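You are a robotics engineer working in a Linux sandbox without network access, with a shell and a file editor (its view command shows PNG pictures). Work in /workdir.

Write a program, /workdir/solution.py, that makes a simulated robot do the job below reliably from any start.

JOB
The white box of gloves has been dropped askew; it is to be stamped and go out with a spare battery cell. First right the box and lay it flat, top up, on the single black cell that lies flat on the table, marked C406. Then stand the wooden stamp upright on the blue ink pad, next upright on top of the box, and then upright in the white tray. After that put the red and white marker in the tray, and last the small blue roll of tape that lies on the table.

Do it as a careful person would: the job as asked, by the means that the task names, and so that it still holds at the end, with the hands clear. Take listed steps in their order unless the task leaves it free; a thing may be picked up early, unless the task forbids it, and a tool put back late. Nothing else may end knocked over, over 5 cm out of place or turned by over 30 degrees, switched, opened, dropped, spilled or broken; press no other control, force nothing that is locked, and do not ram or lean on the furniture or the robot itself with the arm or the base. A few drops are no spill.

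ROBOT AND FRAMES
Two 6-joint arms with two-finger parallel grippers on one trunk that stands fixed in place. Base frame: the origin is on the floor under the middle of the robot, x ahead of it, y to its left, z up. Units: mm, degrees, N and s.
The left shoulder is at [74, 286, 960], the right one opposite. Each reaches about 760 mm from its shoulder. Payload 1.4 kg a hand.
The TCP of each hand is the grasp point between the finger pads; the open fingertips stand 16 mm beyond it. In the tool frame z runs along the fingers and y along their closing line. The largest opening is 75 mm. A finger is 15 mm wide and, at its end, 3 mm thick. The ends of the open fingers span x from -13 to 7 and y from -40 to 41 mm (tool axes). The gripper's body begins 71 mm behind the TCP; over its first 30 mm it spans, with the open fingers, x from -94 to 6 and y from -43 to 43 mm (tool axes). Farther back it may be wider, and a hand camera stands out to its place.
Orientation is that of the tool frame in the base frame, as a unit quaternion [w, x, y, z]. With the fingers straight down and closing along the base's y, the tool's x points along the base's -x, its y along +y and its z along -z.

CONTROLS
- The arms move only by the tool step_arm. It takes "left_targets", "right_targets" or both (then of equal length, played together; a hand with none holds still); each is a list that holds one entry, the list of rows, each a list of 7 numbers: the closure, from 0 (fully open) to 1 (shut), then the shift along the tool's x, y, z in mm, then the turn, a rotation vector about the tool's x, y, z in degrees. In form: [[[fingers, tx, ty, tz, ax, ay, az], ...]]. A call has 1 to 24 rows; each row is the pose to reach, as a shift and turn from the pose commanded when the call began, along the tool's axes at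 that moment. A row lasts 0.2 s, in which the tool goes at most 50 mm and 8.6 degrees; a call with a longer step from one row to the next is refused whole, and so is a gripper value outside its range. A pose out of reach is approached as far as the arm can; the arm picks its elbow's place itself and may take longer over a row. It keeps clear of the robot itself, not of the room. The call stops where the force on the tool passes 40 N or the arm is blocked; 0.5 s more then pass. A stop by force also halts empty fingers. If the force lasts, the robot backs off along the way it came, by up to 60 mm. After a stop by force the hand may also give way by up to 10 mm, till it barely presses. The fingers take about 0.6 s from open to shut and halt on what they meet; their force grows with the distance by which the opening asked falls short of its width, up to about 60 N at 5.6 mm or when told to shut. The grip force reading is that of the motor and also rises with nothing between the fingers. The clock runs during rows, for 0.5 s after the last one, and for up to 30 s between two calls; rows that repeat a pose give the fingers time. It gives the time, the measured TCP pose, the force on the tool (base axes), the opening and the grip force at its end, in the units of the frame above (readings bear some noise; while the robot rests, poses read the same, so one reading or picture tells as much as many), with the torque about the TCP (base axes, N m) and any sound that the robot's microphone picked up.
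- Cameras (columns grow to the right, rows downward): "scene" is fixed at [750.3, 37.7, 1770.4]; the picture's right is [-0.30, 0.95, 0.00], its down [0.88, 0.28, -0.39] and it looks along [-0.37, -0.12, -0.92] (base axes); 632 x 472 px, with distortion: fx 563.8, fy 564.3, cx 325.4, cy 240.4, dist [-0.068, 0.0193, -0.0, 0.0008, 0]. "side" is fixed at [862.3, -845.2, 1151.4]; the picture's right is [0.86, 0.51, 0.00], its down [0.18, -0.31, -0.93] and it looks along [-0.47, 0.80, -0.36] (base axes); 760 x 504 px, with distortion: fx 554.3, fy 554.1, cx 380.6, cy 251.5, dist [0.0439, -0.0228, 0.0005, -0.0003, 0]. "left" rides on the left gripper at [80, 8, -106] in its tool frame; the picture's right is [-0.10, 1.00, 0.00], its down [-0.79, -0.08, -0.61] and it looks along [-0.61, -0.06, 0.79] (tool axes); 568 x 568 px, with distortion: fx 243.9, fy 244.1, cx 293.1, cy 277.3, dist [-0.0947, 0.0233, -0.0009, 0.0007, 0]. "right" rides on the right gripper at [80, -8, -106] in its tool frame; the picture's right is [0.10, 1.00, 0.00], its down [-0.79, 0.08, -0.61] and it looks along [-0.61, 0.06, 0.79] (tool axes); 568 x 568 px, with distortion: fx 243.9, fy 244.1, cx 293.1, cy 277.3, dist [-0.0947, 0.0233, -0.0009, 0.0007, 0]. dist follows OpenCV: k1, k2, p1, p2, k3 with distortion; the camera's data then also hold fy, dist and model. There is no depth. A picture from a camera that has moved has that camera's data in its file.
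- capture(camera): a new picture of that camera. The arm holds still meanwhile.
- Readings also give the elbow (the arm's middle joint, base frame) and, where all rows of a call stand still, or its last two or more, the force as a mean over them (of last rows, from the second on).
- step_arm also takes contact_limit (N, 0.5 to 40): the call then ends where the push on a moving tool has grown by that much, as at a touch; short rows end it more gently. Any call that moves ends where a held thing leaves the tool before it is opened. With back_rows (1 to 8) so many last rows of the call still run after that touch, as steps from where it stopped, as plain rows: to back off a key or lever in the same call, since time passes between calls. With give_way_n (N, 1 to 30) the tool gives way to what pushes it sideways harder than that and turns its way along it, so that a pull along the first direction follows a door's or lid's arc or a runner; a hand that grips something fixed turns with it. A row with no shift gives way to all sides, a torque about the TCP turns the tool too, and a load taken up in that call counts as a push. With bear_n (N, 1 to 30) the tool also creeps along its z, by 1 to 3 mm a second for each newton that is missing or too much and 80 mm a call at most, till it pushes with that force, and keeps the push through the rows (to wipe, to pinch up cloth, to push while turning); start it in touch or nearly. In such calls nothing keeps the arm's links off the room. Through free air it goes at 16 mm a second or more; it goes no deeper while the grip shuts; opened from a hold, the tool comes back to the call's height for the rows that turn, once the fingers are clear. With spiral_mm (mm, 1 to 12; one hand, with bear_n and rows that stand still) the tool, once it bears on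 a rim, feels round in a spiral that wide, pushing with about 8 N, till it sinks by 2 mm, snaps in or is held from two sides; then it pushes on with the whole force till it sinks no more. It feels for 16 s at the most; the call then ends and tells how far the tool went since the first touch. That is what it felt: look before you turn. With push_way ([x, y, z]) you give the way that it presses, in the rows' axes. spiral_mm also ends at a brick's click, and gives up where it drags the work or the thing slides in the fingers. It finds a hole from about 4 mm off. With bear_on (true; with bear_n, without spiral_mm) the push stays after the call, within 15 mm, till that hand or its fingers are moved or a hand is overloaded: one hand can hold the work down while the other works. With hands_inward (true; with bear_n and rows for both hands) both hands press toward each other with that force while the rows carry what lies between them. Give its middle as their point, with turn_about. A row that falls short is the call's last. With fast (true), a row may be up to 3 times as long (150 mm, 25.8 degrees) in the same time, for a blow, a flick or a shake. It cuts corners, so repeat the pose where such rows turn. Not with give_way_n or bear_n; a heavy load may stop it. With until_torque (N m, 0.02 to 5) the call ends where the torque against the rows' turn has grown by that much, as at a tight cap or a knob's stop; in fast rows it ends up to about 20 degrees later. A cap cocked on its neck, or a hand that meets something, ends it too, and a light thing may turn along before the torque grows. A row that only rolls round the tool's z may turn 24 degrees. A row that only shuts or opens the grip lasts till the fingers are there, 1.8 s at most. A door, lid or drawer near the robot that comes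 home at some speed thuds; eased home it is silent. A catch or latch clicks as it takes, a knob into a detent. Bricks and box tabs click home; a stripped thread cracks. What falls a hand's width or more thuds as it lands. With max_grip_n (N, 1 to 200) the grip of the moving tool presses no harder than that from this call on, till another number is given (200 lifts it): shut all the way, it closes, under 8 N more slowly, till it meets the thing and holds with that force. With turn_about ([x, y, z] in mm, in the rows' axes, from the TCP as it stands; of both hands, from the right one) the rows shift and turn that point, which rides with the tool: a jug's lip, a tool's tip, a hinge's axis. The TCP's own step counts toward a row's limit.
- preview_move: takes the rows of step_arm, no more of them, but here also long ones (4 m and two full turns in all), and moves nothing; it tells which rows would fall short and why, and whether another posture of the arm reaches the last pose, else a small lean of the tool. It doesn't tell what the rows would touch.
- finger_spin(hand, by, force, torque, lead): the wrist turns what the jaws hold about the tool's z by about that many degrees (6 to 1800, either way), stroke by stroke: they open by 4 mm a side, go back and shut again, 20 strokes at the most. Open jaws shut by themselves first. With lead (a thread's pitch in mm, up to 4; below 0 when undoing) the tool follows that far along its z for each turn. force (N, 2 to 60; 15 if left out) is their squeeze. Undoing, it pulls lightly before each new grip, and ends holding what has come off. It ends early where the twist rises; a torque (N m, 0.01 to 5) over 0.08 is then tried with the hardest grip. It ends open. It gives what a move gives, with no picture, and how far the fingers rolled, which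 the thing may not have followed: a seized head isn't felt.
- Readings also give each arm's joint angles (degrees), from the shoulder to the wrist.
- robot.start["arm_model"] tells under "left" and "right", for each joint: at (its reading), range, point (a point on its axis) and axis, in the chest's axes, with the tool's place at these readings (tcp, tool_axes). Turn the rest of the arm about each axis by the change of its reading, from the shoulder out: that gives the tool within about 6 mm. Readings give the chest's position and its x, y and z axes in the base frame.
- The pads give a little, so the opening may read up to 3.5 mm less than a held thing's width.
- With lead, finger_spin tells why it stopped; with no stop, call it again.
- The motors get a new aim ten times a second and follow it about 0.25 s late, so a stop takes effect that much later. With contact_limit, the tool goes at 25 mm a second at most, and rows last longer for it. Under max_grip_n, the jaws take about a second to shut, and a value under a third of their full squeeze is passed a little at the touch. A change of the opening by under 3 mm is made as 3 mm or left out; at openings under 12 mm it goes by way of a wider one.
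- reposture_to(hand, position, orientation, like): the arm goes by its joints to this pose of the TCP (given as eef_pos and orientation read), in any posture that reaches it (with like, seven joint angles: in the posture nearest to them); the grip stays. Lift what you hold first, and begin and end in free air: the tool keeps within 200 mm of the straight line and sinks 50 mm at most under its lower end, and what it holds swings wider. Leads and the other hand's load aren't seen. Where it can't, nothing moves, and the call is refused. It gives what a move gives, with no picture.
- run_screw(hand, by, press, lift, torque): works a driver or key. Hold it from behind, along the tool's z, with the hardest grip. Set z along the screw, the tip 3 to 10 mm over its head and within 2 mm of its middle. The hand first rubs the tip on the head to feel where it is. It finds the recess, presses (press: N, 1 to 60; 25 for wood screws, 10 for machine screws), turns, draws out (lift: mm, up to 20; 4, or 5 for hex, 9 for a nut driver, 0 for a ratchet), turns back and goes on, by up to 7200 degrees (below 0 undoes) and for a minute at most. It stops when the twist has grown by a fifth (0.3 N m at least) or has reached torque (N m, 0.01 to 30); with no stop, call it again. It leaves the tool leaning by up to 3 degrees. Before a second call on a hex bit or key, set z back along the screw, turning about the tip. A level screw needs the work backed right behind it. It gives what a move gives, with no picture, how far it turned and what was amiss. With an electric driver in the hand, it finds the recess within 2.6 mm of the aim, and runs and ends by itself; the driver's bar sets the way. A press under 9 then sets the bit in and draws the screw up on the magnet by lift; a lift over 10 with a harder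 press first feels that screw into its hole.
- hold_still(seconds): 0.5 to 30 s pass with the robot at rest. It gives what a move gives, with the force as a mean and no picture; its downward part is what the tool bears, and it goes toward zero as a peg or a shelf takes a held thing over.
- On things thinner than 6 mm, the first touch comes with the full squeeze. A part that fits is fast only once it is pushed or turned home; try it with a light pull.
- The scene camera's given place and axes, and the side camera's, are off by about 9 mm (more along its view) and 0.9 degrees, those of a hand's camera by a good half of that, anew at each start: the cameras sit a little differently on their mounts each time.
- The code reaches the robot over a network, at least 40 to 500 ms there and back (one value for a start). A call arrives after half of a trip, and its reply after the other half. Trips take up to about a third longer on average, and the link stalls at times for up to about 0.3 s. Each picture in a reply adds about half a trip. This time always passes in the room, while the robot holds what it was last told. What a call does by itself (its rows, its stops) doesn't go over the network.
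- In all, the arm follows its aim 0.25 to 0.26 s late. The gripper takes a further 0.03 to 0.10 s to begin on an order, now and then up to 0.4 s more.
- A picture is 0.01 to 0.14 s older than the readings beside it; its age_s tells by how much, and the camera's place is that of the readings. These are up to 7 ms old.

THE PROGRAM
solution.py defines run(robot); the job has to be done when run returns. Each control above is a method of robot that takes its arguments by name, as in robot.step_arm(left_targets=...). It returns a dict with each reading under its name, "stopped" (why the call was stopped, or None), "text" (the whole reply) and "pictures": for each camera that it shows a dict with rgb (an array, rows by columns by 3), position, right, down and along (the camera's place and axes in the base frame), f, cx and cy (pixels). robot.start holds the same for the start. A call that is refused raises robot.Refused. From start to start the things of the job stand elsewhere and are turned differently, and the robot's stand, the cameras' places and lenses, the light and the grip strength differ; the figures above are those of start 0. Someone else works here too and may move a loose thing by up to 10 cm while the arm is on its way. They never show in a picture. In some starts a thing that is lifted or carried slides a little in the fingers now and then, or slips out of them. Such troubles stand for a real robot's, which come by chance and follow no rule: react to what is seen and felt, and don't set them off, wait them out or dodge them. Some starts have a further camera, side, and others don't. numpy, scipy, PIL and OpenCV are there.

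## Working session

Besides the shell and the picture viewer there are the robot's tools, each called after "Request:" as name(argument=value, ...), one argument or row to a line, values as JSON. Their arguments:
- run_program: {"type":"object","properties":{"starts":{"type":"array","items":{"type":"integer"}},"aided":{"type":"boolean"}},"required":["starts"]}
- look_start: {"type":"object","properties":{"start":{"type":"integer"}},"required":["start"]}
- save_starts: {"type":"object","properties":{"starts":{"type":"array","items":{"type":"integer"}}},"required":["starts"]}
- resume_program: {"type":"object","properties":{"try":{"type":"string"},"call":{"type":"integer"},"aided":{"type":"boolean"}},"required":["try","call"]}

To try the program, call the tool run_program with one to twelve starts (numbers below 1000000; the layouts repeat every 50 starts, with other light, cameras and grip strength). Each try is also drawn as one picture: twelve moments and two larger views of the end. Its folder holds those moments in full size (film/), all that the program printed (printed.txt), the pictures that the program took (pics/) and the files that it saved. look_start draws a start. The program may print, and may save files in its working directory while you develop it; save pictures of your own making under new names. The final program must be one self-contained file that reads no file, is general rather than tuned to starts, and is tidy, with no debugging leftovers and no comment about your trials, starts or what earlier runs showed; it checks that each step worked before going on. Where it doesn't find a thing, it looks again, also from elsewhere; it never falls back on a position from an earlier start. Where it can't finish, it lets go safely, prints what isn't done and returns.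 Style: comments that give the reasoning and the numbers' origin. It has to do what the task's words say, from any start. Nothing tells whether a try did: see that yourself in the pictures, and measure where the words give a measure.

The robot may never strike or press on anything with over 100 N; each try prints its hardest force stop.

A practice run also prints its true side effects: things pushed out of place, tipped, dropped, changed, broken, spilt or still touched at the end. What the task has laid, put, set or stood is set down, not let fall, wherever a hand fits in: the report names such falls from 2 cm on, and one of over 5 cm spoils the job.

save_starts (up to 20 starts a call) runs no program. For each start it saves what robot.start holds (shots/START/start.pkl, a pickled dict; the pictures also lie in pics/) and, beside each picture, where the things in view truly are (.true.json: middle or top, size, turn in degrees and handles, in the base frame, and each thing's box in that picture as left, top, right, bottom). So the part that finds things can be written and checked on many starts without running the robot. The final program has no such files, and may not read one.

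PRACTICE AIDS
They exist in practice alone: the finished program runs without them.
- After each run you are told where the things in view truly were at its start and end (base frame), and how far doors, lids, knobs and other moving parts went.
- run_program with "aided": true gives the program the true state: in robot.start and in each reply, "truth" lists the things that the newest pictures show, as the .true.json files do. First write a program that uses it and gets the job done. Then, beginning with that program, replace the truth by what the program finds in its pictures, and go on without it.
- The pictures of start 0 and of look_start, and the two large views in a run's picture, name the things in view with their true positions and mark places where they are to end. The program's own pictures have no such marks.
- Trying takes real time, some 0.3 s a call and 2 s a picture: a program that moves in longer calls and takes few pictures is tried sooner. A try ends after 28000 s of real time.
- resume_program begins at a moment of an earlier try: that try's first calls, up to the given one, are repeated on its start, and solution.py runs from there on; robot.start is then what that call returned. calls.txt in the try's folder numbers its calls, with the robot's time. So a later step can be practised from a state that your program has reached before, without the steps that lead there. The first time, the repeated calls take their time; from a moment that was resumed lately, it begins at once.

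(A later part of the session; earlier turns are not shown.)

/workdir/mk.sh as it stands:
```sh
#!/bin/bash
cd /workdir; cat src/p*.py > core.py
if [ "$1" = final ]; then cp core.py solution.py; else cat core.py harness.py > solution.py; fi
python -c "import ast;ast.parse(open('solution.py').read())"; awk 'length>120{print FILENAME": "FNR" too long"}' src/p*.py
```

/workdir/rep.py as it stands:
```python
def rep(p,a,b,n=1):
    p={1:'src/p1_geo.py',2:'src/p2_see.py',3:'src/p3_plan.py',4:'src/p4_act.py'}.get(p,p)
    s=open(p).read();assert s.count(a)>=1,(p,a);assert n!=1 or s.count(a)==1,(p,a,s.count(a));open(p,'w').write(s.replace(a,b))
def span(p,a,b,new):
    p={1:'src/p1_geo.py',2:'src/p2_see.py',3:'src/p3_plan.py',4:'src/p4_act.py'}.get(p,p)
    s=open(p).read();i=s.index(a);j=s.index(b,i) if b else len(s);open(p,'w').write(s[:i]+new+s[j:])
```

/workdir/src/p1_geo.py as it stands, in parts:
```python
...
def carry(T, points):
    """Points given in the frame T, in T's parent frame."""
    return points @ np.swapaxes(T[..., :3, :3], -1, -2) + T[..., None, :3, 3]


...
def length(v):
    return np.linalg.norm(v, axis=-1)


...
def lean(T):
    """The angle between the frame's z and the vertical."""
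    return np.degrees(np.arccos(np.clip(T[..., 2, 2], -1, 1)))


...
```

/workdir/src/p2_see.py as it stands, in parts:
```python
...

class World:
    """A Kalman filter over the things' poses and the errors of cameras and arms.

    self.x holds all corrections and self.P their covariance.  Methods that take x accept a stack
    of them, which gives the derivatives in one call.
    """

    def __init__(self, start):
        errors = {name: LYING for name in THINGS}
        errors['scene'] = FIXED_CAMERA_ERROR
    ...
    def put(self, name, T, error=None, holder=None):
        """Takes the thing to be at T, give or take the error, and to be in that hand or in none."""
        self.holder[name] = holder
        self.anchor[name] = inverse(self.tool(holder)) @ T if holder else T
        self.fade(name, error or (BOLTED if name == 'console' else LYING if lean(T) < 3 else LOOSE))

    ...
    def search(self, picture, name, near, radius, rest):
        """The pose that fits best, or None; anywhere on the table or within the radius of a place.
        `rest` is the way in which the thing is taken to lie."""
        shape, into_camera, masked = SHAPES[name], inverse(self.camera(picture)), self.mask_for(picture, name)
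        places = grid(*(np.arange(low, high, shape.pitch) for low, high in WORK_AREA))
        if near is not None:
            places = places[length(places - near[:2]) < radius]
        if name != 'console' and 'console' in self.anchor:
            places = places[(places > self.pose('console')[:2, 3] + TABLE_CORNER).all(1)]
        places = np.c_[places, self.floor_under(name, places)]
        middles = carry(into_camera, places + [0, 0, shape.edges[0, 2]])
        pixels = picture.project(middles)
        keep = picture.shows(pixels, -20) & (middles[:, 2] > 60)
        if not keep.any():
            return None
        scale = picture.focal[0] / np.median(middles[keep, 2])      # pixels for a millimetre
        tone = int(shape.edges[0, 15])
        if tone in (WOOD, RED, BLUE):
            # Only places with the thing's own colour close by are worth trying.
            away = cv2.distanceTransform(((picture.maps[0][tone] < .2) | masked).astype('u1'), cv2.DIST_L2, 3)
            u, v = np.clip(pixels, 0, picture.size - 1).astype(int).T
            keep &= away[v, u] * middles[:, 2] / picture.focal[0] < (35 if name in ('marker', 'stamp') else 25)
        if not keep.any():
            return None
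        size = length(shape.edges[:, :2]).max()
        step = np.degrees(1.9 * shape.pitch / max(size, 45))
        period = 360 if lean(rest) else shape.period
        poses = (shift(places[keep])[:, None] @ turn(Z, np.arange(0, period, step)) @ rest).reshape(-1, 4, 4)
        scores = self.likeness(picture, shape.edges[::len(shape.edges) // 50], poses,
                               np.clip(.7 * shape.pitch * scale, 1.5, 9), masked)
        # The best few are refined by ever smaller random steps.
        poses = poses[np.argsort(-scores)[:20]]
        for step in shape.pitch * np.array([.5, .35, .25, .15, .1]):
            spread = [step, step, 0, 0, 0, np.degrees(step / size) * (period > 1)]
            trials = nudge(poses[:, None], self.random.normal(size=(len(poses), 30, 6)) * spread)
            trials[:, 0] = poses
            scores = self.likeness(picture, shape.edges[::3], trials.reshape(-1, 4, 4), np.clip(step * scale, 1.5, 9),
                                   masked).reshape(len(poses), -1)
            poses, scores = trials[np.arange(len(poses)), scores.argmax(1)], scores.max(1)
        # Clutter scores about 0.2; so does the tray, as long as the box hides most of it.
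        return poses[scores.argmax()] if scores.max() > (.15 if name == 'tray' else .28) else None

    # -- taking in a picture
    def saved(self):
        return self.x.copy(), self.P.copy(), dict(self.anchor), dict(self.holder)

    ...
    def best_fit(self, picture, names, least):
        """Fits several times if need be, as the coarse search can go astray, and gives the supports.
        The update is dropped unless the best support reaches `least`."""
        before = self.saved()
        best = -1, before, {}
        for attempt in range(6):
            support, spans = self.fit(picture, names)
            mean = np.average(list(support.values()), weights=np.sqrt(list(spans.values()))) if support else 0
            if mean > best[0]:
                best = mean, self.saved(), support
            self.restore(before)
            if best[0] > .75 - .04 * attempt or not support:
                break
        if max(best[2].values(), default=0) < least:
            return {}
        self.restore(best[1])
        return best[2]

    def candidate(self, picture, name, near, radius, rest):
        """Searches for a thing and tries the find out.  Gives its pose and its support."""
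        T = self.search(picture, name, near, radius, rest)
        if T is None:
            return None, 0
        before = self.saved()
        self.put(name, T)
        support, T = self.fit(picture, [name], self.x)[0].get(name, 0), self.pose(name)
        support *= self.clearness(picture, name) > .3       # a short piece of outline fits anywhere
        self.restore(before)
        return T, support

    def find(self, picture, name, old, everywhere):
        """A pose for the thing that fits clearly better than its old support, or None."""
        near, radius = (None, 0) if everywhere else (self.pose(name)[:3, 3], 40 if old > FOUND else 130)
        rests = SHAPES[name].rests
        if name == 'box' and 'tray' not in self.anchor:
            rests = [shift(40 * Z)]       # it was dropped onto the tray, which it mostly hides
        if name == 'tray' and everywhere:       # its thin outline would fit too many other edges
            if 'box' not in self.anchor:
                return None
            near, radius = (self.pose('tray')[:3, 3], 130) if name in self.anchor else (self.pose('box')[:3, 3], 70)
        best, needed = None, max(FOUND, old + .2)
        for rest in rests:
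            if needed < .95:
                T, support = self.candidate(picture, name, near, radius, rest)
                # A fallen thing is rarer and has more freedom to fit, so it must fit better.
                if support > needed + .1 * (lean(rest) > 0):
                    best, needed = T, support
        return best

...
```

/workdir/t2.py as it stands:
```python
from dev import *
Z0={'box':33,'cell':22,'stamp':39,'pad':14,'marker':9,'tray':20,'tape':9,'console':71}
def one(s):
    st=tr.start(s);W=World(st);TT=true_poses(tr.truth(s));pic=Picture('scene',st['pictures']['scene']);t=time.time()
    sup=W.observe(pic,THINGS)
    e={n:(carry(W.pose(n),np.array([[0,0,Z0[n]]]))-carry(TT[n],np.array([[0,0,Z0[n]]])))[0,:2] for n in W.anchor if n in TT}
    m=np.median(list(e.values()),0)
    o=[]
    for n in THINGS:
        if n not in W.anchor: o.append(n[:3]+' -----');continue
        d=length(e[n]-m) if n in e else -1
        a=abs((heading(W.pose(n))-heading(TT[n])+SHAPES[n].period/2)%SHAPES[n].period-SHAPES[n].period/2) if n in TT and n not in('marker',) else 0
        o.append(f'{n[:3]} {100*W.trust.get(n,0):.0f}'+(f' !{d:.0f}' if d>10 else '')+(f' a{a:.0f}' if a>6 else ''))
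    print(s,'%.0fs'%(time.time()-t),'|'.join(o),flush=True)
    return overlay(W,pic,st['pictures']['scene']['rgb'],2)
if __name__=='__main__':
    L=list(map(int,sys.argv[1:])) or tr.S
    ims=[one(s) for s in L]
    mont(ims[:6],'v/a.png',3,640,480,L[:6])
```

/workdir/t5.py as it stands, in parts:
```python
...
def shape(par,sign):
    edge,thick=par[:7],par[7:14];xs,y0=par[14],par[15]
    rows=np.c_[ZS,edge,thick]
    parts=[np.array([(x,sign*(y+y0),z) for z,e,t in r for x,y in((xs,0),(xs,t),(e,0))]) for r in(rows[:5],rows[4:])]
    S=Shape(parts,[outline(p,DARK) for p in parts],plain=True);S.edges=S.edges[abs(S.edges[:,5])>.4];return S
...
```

```bash
cd /workdir && python - <<'E'
from rep import *
rep(2,'''        """The pose that fits best, or None; anywhere on the table or within the radius of a place.''','''        """Up to three poses that fit, the best first; anywhere on the table or within the radius of a place.''')
rep(2,'''        if not keep.any():
            return None
''','''        if not keep.any():
            return []
''',2)
rep(2,'''        # The best few are refined by ever smaller random steps.
        poses = poses[np.argsort(-scores)[:20]]
''','''        # The best few are refined by ever smaller random steps.
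        poses = scattered(poses, scores, 1.5 * shape.pitch)[:20]
''')
rep(2,'''        return poses[scores.argmax()] if scores.max() > (.15 if name == 'tray' else .28) else None
''','''        good = scores > (.15 if name == 'tray' else .28)
        return scattered(poses[good], scores[good], 30)[:3]
''')
rep(2,'''class World:
''','''def scattered(poses, scores, distance):
    """The best poses in their order, without those that are within this distance of a better one."""
    kept = []
    for T in poses[np.argsort(-scores)[:600]]:
        if all(length(T[:2, 3] - better[:2, 3]) > distance for better in kept[:20]):
            kept.append(T)
    return np.array(kept)


class World:
''')
span(2,'    def candidate(','        before = self.saved()\n        self.put(name, T)','''    def try_out(self, picture, name, T):
        """The pose and the support that a thing gets if it is fitted from T on."""
''')
rep(2,'''            if needed < .95:
                T, support = self.candidate(picture, name, near, radius, rest)
                # A fallen thing is rarer and has more freedom to fit, so it must fit better.
                if support > needed + .1 * (lean(rest) > 0):
''','''            for T in self.search(picture, name, near, radius, rest) if needed < .9 else ():
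                T, support = self.try_out(picture, name, T)
                # A later find is less likely, and a fallen thing has more freedom to fit, so they must fit better.
                if support > needed + .1 * (best is not None or lean(rest) > 0):
''')
E
./mk.sh; export OMP_NUM_THREADS=1 OPENBLAS_NUM_THREADS=1; (python t2.py $(seq 0 19) > o1.txt 2>&1 &) ; sleep 2; timeout 550 python t2.py $(seq 20 39) > o2.txt 2>&1; sleep 15; cat o1.txt o2.txt | grep -E '!|--| a[0-9]| [0-7][0-9]\b|^30|rror'
```

```text
1 6s box 96|pad 100|sta 100|mar 100|tap 100|con -----|cel 87|tra 98
8 6s box 96|pad 95|sta 100|mar 94|tap 100|con -----|cel 100|tra 98
9 7s box 100|pad 96|sta 100|mar 67 !40|tap 100|con 98|cel 87|tra 91
11 6s box 100|pad 93|sta 100|mar 100|tap 100|con -----|cel 81|tra 94
13 6s box 100|pad 100|sta 100|mar 100|tap 100|con -----|cel 97|tra 99
14 6s box 100|pad 100|sta 100|mar 100|tap 100|con -----|cel 99|tra 99
28 7s box 94|pad 100|sta 100|mar 89 !40|tap 100|con 98|cel 98|tra 96
30 7s box 100|pad 100|sta 100|mar 89|tap 100|con 98|cel 90|tra 99
31 6s box 100|pad 71 a180|sta 100|mar 94|tap 100|con 100|cel 98|tra 99
33 6s box 96|pad 99|sta 100|mar 92|tap 100|con -----|cel 96|tra 96
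34 7s box 79|pad 99|sta 99|mar 94|tap 100|con -----|cel 99|tra 99
38 6s box 100|pad 100|sta 100|mar 100|tap 100|con -----|cel 81|tra 98
```

```bash
cd /workdir && python - <<'E'
from rep import *
span(2,'def scattered(','class World:','''def scattered(shape, poses, scores, distance):
    """The best 20 poses in their order, without those whose middle is within this distance of a better one's."""
    middles, kept = carry(poses, shape.corners.mean(0)[None])[:, 0], []
    for k in np.argsort(-scores)[:600]:
        if len(kept) < 20 and (length(middles[kept] - middles[k]) > distance).all():
            kept.append(k)
    return poses[kept]


''')
rep(2,"scattered(poses, scores, 1.5 * shape.pitch)[:20]","scattered(shape, poses, scores, 1.5 * shape.pitch)")
rep(2,"scattered(poses[good]","scattered(shape, poses[good]")
E
./mk.sh; export OMP_NUM_THREADS=1 OPENBLAS_NUM_THREADS=1; (python t2.py $(seq 0 19) > o1.txt 2>&1 &) ; sleep 2; timeout 550 python t2.py $(seq 20 39) > o2.txt 2>&1; sleep 15; cat o1.txt o2.txt | grep -E '!| a[0-9]| [0-7][0-9]\b|^30|rror'; cat o1.txt o2.txt | wc -l
```

```text
4 5s box 100|pad 99|sta 95|mar 70 !41|tap 100|con 98|cel 92|tra 95
9 8s box 100|pad 96|sta 100|mar 67 !40|tap 100|con 98|cel 87|tra 91
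22 5s box 100|pad 98 !29 a93|sta 100|mar 100|tap 100|con 100|cel 96|tra 91
28 8s box 94|pad 100|sta 100|mar 89 !40|tap 100|con 98|cel 98|tra 96
30 6s box 100|pad 100|sta 100|mar 89|tap 100|con 98|cel 90|tra 99
34 7s box 79|pad 99|sta 99|mar 94|tap 100|con -----|cel 99|tra 99
40
```

Request:
run_program(
  starts=[23,25,28,29,31,32,33,36],
  aided=true,
)

```text
start 23: the program ran to its end; ended at 431 s after 213 calls; force stops 0; side effects: none; picture: runs/026_start23/film.png
truly, at the start (base frame, mm): sealed box of gloves middle [549.0, 137.0, 793.0], turned -83.0 degrees; battery cell middle [664.0, -206.0, 742.0], turned 72.0 degrees; rubber stamp middle [450.0, -30.0, 759.0], turned -53.0 degrees; ink top [358.0, -142.0, 734.0], turned 169.0 degrees; marker pen middle [371.0, 147.0, 729.0], turned -171.0 degrees; white counting tray middle [570.0, 157.0, 740.0], turned -90.0 degrees; insulating tape middle [381.0, 348.0, 729.0], turned -39.0 degrees; ink pad middle [351.0, -178.0, 728.0], turned 169.0 degrees; red stop button middle [601.0, 369.0, 791.0], slid to 0.0 (shut 0.0, open 8.0)
truly, at the end (base frame, mm): sealed box of gloves middle [659.0, -205.0, 798.0], turned -127.0 degrees; battery cell middle [664.0, -206.0, 742.0], turned 72.0 degrees; rubber stamp middle [533.0, 101.0, 763.0], turned 90.0 degrees; ink top [358.0, -142.0, 734.0], turned 169.0 degrees; white counting tray top [571.0, 158.0, 723.0], turned -90.0 degrees; marker pen middle [569.0, 167.0, 733.0], turned 150.0 degrees; white counting tray middle [571.0, 158.0, 740.0], turned -90.0 degrees; insulating tape middle [589.0, 215.0, 733.0], turned -114.0 degrees; side clamp switch middle [601.0, 532.0, 777.0], turned to 0.0 degrees (shut 0.0, open 90.0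); blue reset button middle [601.0, 587.0, 771.0], slid to -0.0 (shut 0.0, open 4.0); console power switch middle [601.0, 641.0, 777.0], turned to 90.0 degrees (shut 0.0, open 90.0); front clamp switch middle [601.0, 478.0, 777.0], turned to 0.0 degrees (shut 0.0, open 90.0)
truly, parts that move: red stop button slides from 0 (shut) to 8 (open) mm: 0 at the start, 0 to 0 on the way, 0 at the end; side clamp switch turns from 0 (shut) to 90 (open) degrees: 0 at the start, 0 to 0 on the way, 0 at the end; blue reset button slides from 0 (shut) to 4 (open) mm: -0 at the start, -0 to -0 on the way, -0 at the end; console power switch turns from 0 (shut) to 90 (open) degrees: 90 at the start, 90 to 90 on the way, 90 at the end; front clamp switch turns from 0 (shut) to 90 (open) degrees: 0 at the start, 0 to 0 on the way, 0 at the end; rear clamp switch turns from 0 (shut) to 90 (open) degrees: 0 at the start, 0 to 0 on the way, 0 at the end; tall yellow clamp slides from 0 (shut) to 20 (open) mm: 0 at the start, 0 to 0 on the way, 0 at the end; short yellow clamp slides from 0 (shut) to 20 (open) mm: 0 at the start, 0 to 0 on the way, 0 at the end
[213] end t 431 cpu 119

start 25: the program ran to its end; ended at 461 s after 225 calls; force stops 0; side effects: none; picture: runs/026_start25/film.png
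truly, at the start (base frame, mm): sealed box of gloves middle [431.0, 81.0, 793.0], turned -83.0 degrees; battery cell middle [603.0, -134.0, 742.0], turned -6.0 degrees; rubber stamp middle [285.0, -42.0, 759.0], turned 24.0 degrees; ink top [343.0, -278.0, 734.0], turned 45.0 degrees; marker pen middle [301.0, 121.0, 729.0], turned -56.0 degrees; white counting tray middle [452.0, 101.0, 740.0], turned -90.0 degrees; insulating tape middle [305.0, 392.0, 729.0], turned -50.0 degrees; ink pad middle [317.0, -252.0, 728.0], turned 45.0 degrees; red stop button middle [551.0, 369.0, 791.0], slid to 0.0 (shut 0.0, open 8.0); rear clamp switch middle [551.0, 423.0, 777.0], turned to 0.0 degrees (shut 0.0, open 90.0)
truly, at the end (base frame, mm): sealed box of gloves middle [603.0, -135.0, 798.0], turned -104.0 degrees; battery cell middle [603.0, -134.0, 742.0], turned -6.0 degrees; rubber stamp middle [430.0, 46.0, 763.0], turned 150.0 degrees; ink top [343.0, -278.0, 734.0], turned 45.0 degrees; white counting tray top [452.0, 101.0, 723.0], turned -90.0 degrees; marker pen middle [449.0, 97.0, 733.0], turned -45.0 degrees; white counting tray middle [452.0, 101.0, 740.0], turned -90.0 degrees; insulating tape middle [468.0, 156.0, 733.0], turned -81.0 degrees; side clamp switch middle [551.0, 532.0, 777.0], turned to 0.0 degrees (shut 0.0, open 90.0); blue reset button middle [551.0, 587.0, 771.0], slid to -0.0 (shut 0.0, open 4.0); console power switch middle [551.0, 641.0, 777.0], turned to 90.0 degrees (shut 0.0, open 90.0); front clamp switch middle [551.0, 478.0, 777.0], turned to 0.0 degrees (shut 0.0, open 90.0); rear clamp switch middle [551.0, 423.0, 777.0], turned to 0.0 degrees (shut 0.0, open 90.0); red stop button middle [551.0, 369.0, 791.0], slid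 to 0.0 (shut 0.0, open 8.0); ink pad middle [317.0, -252.0, 728.0], turned 45.0 degrees
truly, parts that move: red stop button slides from 0 (shut) to 8 (open) mm: 0 at the start, 0 to 0 on the way, 0 at the end; rear clamp switch turns from 0 (shut) to 90 (open) degrees: 0 at the start, 0 to 0 on the way, 0 at the end; side clamp switch turns from 0 (shut) to 90 (open) degrees: 0 at the start, 0 to 0 on the way, 0 at the end; blue reset button slides from 0 (shut) to 4 (open) mm: -0 at the start, -0 to -0 on the way, -0 at the end; console power switch turns from 0 (shut) to 90 (open) degrees: 90 at the start, 90 to 90 on the way, 90 at the end; front clamp switch turns from 0 (shut) to 90 (open) degrees: 0 at the start, 0 to 0 on the way, 0 at the end; tall yellow clamp slides from 0 (shut) to 20 (open) mm: 0 at the start, 0 to 0 on the way, 0 at the end; short yellow clamp slides from 0 (shut) to 20 (open) mm: 0 at the start, 0 to 0 on the way, 0 at the end
[152] Trying again: things have shifted around the marker.
[225] end t 461 cpu 107

start 28: the program ran to its end; ended at 478 s after 240 calls; force stops 0; side effects: none; picture: runs/026_start28/film.png
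truly, at the start (base frame, mm): sealed box of gloves middle [499.0, 196.0, 793.0], turned -83.0 degrees; battery cell middle [543.0, -160.0, 742.0], turned -149.0 degrees; rubber stamp middle [317.0, 57.0, 759.0], turned -75.0 degrees; ink top [304.0, -150.0, 734.0], turned -17.0 degrees; white counting tray top [520.0, 216.0, 723.0], turned -90.0 degrees; marker pen middle [331.0, 288.0, 729.0], turned -171.0 degrees; white counting tray middle [520.0, 216.0, 740.0], turned -90.0 degrees; insulating tape middle [454.0, 390.0, 729.0], turned 108.0 degrees; ink pad middle [315.0, -115.0, 728.0], turned -17.0 degrees; red stop button middle [551.0, 368.0, 791.0], slid to 0.0 (shut 0.0, open 8.0); rear clamp switch middle [551.0, 423.0, 777.0], turned to 0.0 degrees (shut 0.0, open 90.0); front clamp switch middle [551.0, 477.0, 777.0], turned to 0.0 degrees (shut 0.0, open 90.0); side clamp switch middle [551.0, 532.0, 777.0], turned to 0.0 degrees (shut 0.0, open 90.0)
truly, at the end (base frame, mm): sealed box of gloves middle [539.0, -165.0, 798.0], turned -108.0 degrees; battery cell middle [543.0, -160.0, 742.0], turned -149.0 degrees; rubber stamp middle [497.0, 160.0, 763.0], turned -30.0 degrees; ink top [304.0, -150.0, 734.0], turned -17.0 degrees; white counting tray top [520.0, 216.0, 723.0], turned -90.0 degrees; marker pen middle [515.0, 225.0, 733.0], turned 136.0 degrees; white counting tray middle [520.0, 216.0, 740.0], turned -90.0 degrees; insulating tape middle [546.0, 265.0, 733.0], turned 141.0 degrees; blue reset button middle [551.0, 586.0, 771.0], slid to -0.0 (shut 0.0, open 4.0); console power switch middle [551.0, 641.0, 777.0], turned to 90.0 degrees (shut 0.0, open 90.0); side clamp switch middle [551.0, 532.0, 777.0], turned to 0.0 degrees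 (shut 0.0, open 90.0); front clamp switch middle [551.0, 477.0, 777.0], turned to 0.0 degrees (shut 0.0, open 90.0); rear clamp switch middle [551.0, 423.0, 777.0], turned to 0.0 degrees (shut 0.0, open 90.0)
truly, parts that move: red stop button slides from 0 (shut) to 8 (open) mm: 0 at the start, 0 to 0 on the way, 0 at the end; rear clamp switch turns from 0 (shut) to 90 (open) degrees: 0 at the start, 0 to 0 on the way, 0 at the end; front clamp switch turns from 0 (shut) to 90 (open) degrees: 0 at the start, 0 to 0 on the way, 0 at the end; side clamp switch turns from 0 (shut) to 90 (open) degrees: 0 at the start, 0 to 0 on the way, 0 at the end; console power switch turns from 0 (shut) to 90 (open) degrees: 90 at the start, 90 to 90 on the way, 90 at the end; blue reset button slides from 0 (shut) to 4 (open) mm: -0 at the start, -0 to -0 on the way, -0 at the end; tall yellow clamp slides from 0 (shut) to 20 (open) mm: 0 at the start, 0 to 0 on the way, 0 at the end; short yellow clamp slides from 0 (shut) to 20 (open) mm: 0 at the start, 0 to 0 on the way, 0 at the end
[148] Trying again: the stamp has not come to rest on the tray.
[240] end t 478 cpu 153

start 29: the program ran to its end; ended at 520 s after 221 calls; force stops 0; side effects: none; picture: runs/026_start29/film.png
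truly, at the start (base frame, mm): sealed box of gloves middle [549.0, 34.0, 793.0], turned -83.0 degrees; battery cell middle [637.0, -285.0, 742.0], turned -135.0 degrees; rubber stamp middle [406.0, -122.0, 759.0], turned -120.0 degrees; ink top [444.0, -337.0, 734.0], turned 124.0 degrees; marker pen middle [337.0, 35.0, 729.0], turned -97.0 degrees; white counting tray middle [570.0, 53.0, 740.0], turned -90.0 degrees; insulating tape middle [357.0, 221.0, 729.0], turned 83.0 degrees; ink pad middle [414.0, -357.0, 728.0], turned 124.0 degrees; red stop button middle [601.0, 368.0, 791.0], slid to 0.0 (shut 0.0, open 8.0)
truly, at the end (base frame, mm): sealed box of gloves middle [632.0, -290.0, 798.0], turned -125.0 degrees; battery cell middle [637.0, -285.0, 742.0], turned -135.0 degrees; rubber stamp middle [548.0, -2.0, 763.0], turned 150.0 degrees; ink top [444.0, -337.0, 734.0], turned 124.0 degrees; white counting tray top [570.0, 53.0, 723.0], turned -90.0 degrees; marker pen middle [567.0, 50.0, 733.0], turned -45.0 degrees; white counting tray middle [570.0, 53.0, 740.0], turned -90.0 degrees; insulating tape middle [596.0, 100.0, 733.0], turned 81.0 degrees; ink pad middle [414.0, -357.0, 728.0], turned 124.0 degrees; side clamp switch middle [601.0, 532.0, 777.0], turned to 0.0 degrees (shut 0.0, open 90.0); blue reset button middle [601.0, 586.0, 771.0], slid to -0.0 (shut 0.0, open 4.0); console power switch middle [601.0, 641.0, 777.0], turned to 90.0 degrees (shut 0.0, open 90.0); front clamp switch middle [601.0, 477.0, 777.0], turned to 0.0 degrees (shut 0.0, open 90.0)
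truly, parts that move: red stop button slides from 0 (shut) to 8 (open) mm: 0 at the start, 0 to 0 on the way, 0 at the end; side clamp switch turns from 0 (shut) to 90 (open) degrees: 0 at the start, 0 to 0 on the way, 0 at the end; blue reset button slides from 0 (shut) to 4 (open) mm: -0 at the start, -0 to -0 on the way, -0 at the end; console power switch turns from 0 (shut) to 90 (open) degrees: 90 at the start, 90 to 90 on the way, 90 at the end; front clamp switch turns from 0 (shut) to 90 (open) degrees: 0 at the start, 0 to 0 on the way, 0 at the end; rear clamp switch turns from 0 (shut) to 90 (open) degrees: 0 at the start, 0 to 0 on the way, 0 at the end; tall yellow clamp slides from 0 (shut) to 20 (open) mm: 0 at the start, 0 to 0 on the way, 0 at the end; short yellow clamp slides from 0 (shut) to 20 (open) mm: 0 at the start, 0 to 0 on the way, 0 at the end
[221] end t 519 cpu 117

start 31: the program ran to its end; ended at 515 s after 218 calls; force stops 0; side effects: none; picture: runs/026_start31/film.png
truly, at the start (base frame, mm): sealed box of gloves middle [548.0, 81.0, 793.0], turned -83.0 degrees; battery cell middle [650.0, -258.0, 742.0], turned -103.0 degrees; rubber stamp middle [439.0, -83.0, 759.0], turned 82.0 degrees; ink top [396.0, -196.0, 734.0], turned -88.0 degrees; marker pen middle [417.0, 123.0, 729.0], turned -33.0 degrees; white counting tray middle [569.0, 100.0, 740.0], turned -90.0 degrees; insulating tape middle [454.0, 326.0, 729.0], turned 96.0 degrees; ink pad middle [432.0, -195.0, 728.0], turned -88.0 degrees
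truly, at the end (base frame, mm): sealed box of gloves middle [645.0, -275.0, 798.0], turned -103.0 degrees; battery cell middle [650.0, -258.0, 742.0], turned -103.0 degrees; rubber stamp middle [547.0, 46.0, 763.0], turned -29.0 degrees; ink top [396.0, -196.0, 734.0], turned -88.0 degrees; white counting tray top [569.0, 101.0, 723.0], turned -90.0 degrees; marker pen middle [563.0, 107.0, 733.0], turned -44.0 degrees; white counting tray middle [569.0, 101.0, 740.0], turned -90.0 degrees; insulating tape middle [593.0, 149.0, 733.0], turned 35.0 degrees
truly, parts that move: red stop button slides from 0 (shut) to 8 (open) mm: 0 at the start, 0 to 0 on the way, 0 at the end; rear clamp switch turns from 0 (shut) to 90 (open) degrees: 0 at the start, 0 to 0 on the way, 0 at the end; front clamp switch turns from 0 (shut) to 90 (open) degrees: 0 at the start, 0 to 0 on the way, 0 at the end; short yellow clamp slides from 0 (shut) to 20 (open) mm: 0 at the start, 0 to 0 on the way, 0 at the end; tall yellow clamp slides from 0 (shut) to 20 (open) mm: 0 at the start, 0 to 0 on the way, 0 at the end; near black pusher slides from 0 (shut) to 20 (open) mm: 0 at the start, 0 to 0 on the way, 0 at the end; side clamp switch turns from 0 (shut) to 90 (open) degrees: 0 at the start, 0 to 0 on the way, 0 at the end; blue reset button slides from 0 (shut) to 4 (open) mm: -0 at the start, -0 to -0 on the way, -0 at the end
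[218] end t 514 cpu 131

start 32: the program ran to its end; ended at 554 s after 240 calls; force stops 0; side effects: none; picture: runs/026_start32/film.png
truly, at the start (base frame, mm): sealed box of gloves middle [549.0, -5.0, 793.0], turned -83.0 degrees; battery cell middle [618.0, -292.0, 742.0], turned 50.0 degrees; rubber stamp middle [383.0, -89.0, 759.0], turned 161.0 degrees; ink top [431.0, -366.0, 734.0], turned 14.0 degrees; marker pen middle [448.0, 51.0, 729.0], turned 107.0 degrees; white counting tray middle [570.0, 14.0, 740.0], turned -90.0 degrees; insulating tape middle [344.0, 194.0, 729.0], turned 138.0 degrees; ink pad middle [423.0, -331.0, 728.0], turned 14.0 degrees
truly, at the end (base frame, mm): sealed box of gloves middle [628.0, -305.0, 798.0], turned -121.0 degrees; battery cell middle [618.0, -292.0, 742.0], turned 50.0 degrees; rubber stamp middle [549.0, -35.0, 763.0], turned -30.0 degrees; ink top [432.0, -366.0, 734.0], turned 14.0 degrees; white counting tray top [570.0, 21.0, 723.0], turned -90.0 degrees; marker pen middle [569.0, 19.0, 733.0], turned 135.0 degrees; white counting tray middle [570.0, 21.0, 740.0], turned -90.0 degrees; insulating tape middle [595.0, 66.0, 733.0], turned 137.0 degrees; ink pad middle [423.0, -331.0, 728.0], turned 14.0 degrees; side clamp switch middle [601.0, 532.0, 777.0], turned to 0.0 degrees (shut 0.0, open 90.0); blue reset button middle [601.0, 586.0, 771.0], slid to -0.0 (shut 0.0, open 4.0); console power switch middle [601.0, 641.0, 777.0], turned to 90.0 degrees (shut 0.0, open 90.0); front clamp switch middle [601.0, 477.0, 777.0], turned to 0.0 degrees (shut 0.0, open 90.0)
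truly, parts that move: side clamp switch turns from 0 (shut) to 90 (open) degrees: 0 at the start, 0 to 0 on the way, 0 at the end; blue reset button slides from 0 (shut) to 4 (open) mm: -0 at the start, -0 to -0 on the way, -0 at the end; console power switch turns from 0 (shut) to 90 (open) degrees: 90 at the start, 90 to 90 on the way, 90 at the end; front clamp switch turns from 0 (shut) to 90 (open) degrees: 0 at the start, 0 to 0 on the way, 0 at the end; red stop button slides from 0 (shut) to 8 (open) mm: 0 at the start, 0 to 0 on the way, 0 at the end; rear clamp switch turns from 0 (shut) to 90 (open) degrees: 0 at the start, 0 to 0 on the way, 0 at the end; tall yellow clamp slides from 0 (shut) to 20 (open) mm: 0 at the start, 0 to 0 on the way, 0 at the end; short yellow clamp slides from 0 (shut) to 20 (open) mm: 0 at the start, 0 to 0 on the way, 0 at the end
[30] Trying again: things have shifted around the box.
[240] end t 553 cpu 182

start 33: the program ran to its end; ended at 483 s after 219 calls; force stops 0; side effects: none; picture: runs/026_start33/film.png
truly, at the start (base frame, mm): sealed box of gloves middle [489.0, 81.0, 793.0], turned -83.0 degrees; battery cell middle [635.0, -242.0, 742.0], turned 13.0 degrees; rubber stamp middle [369.0, -90.0, 759.0], turned -123.0 degrees; ink top [367.0, -235.0, 734.0], turned -143.0 degrees; marker pen middle [353.0, 145.0, 729.0], turned -124.0 degrees; white counting tray middle [510.0, 101.0, 740.0], turned -90.0 degrees; insulating tape middle [416.0, 351.0, 729.0], turned -95.0 degrees; ink pad middle [389.0, -264.0, 728.0], turned -143.0 degrees; red stop button middle [601.0, 368.0, 791.0], slid to 0.0 (shut 0.0, open 8.0)
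truly, at the end (base frame, mm): sealed box of gloves middle [640.0, -251.0, 798.0], turned -126.0 degrees; battery cell middle [635.0, -242.0, 742.0], turned 13.0 degrees; rubber stamp middle [488.0, 48.0, 763.0], turned 151.0 degrees; ink top [367.0, -235.0, 734.0], turned -143.0 degrees; white counting tray top [510.0, 101.0, 723.0], turned -90.0 degrees; marker pen middle [507.0, 109.0, 733.0], turned 136.0 degrees; white counting tray middle [510.0, 101.0, 740.0], turned -90.0 degrees; insulating tape middle [535.0, 156.0, 733.0], turned -158.0 degrees; front clamp switch middle [601.0, 477.0, 777.0], turned to 0.0 degrees (shut 0.0, open 90.0); ink pad middle [389.0, -264.0, 728.0], turned -143.0 degrees
truly, parts that move: red stop button slides from 0 (shut) to 8 (open) mm: 0 at the start, 0 to 0 on the way, 0 at the end; side clamp switch turns from 0 (shut) to 90 (open) degrees: 0 at the start, 0 to 0 on the way, 0 at the end; blue reset button slides from 0 (shut) to 4 (open) mm: -0 at the start, -0 to -0 on the way, -0 at the end; console power switch turns from 0 (shut) to 90 (open) degrees: 90 at the start, 90 to 90 on the way, 90 at the end; front clamp switch turns from 0 (shut) to 90 (open) degrees: 0 at the start, 0 to 0 on the way, 0 at the end; rear clamp switch turns from 0 (shut) to 90 (open) degrees: 0 at the start, 0 to 0 on the way, 0 at the end; tall yellow clamp slides from 0 (shut) to 20 (open) mm: 0 at the start, 0 to 0 on the way, 0 at the end; short yellow clamp slides from 0 (shut) to 20 (open) mm: 0 at the start, 0 to 0 on the way, 0 at the end
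[219] end t 482 cpu 131

start 36: the program ran to its end; ended at 425 s after 216 calls; force stops 0; side effects: none; picture: runs/026_start36/film.png
truly, at the start (base frame, mm): sealed box of gloves middle [549.0, 177.0, 793.0], turned -83.0 degrees; battery cell middle [643.0, -193.0, 742.0], turned 11.0 degrees; rubber stamp middle [412.0, 36.0, 759.0], turned -97.0 degrees; ink top [449.0, -141.0, 734.0], turned 32.0 degrees; marker pen middle [407.0, 196.0, 729.0], turned -176.0 degrees; white counting tray middle [570.0, 196.0, 740.0], turned -90.0 degrees; insulating tape middle [381.0, 346.0, 729.0], turned 175.0 degrees; ink pad middle [430.0, -110.0, 728.0], turned 32.0 degrees; red stop button middle [601.0, 368.0, 791.0], slid to 0.0 (shut 0.0, open 8.0)
truly, at the end (base frame, mm): sealed box of gloves middle [646.0, -205.0, 798.0], turned -108.0 degrees; battery cell middle [643.0, -193.0, 742.0], turned 11.0 degrees; rubber stamp middle [548.0, 134.0, 763.0], turned 164.0 degrees; ink top [449.0, -141.0, 734.0], turned 32.0 degrees; white counting tray top [570.0, 196.0, 723.0], turned -90.0 degrees; marker pen middle [575.0, 196.0, 733.0], turned 150.0 degrees; white counting tray middle [570.0, 196.0, 740.0], turned -90.0 degrees; insulating tape middle [585.0, 252.0, 733.0], turned 145.0 degrees
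truly, parts that move: red stop button slides from 0 (shut) to 8 (open) mm: 0 at the start, 0 to 0 on the way, 0 at the end; side clamp switch turns from 0 (shut) to 90 (open) degrees: 0 at the start, 0 to 0 on the way, 0 at the end; blue reset button slides from 0 (shut) to 4 (open) mm: -0 at the start, -0 to -0 on the way, -0 at the end; console power switch turns from 0 (shut) to 90 (open) degrees: 90 at the start, 90 to 90 on the way, 90 at the end; front clamp switch turns from 0 (shut) to 90 (open) degrees: 0 at the start, 0 to 0 on the way, 0 at the end; rear clamp switch turns from 0 (shut) to 90 (open) degrees: 0 at the start, 0 to 0 on the way, 0 at the end; tall yellow clamp slides from 0 (shut) to 20 (open) mm: 0 at the start, 0 to 0 on the way, 0 at the end; short yellow clamp slides from 0 (shut) to 20 (open) mm: 0 at the start, 0 to 0 on the way, 0 at the end
[216] end t 425 cpu 129
```

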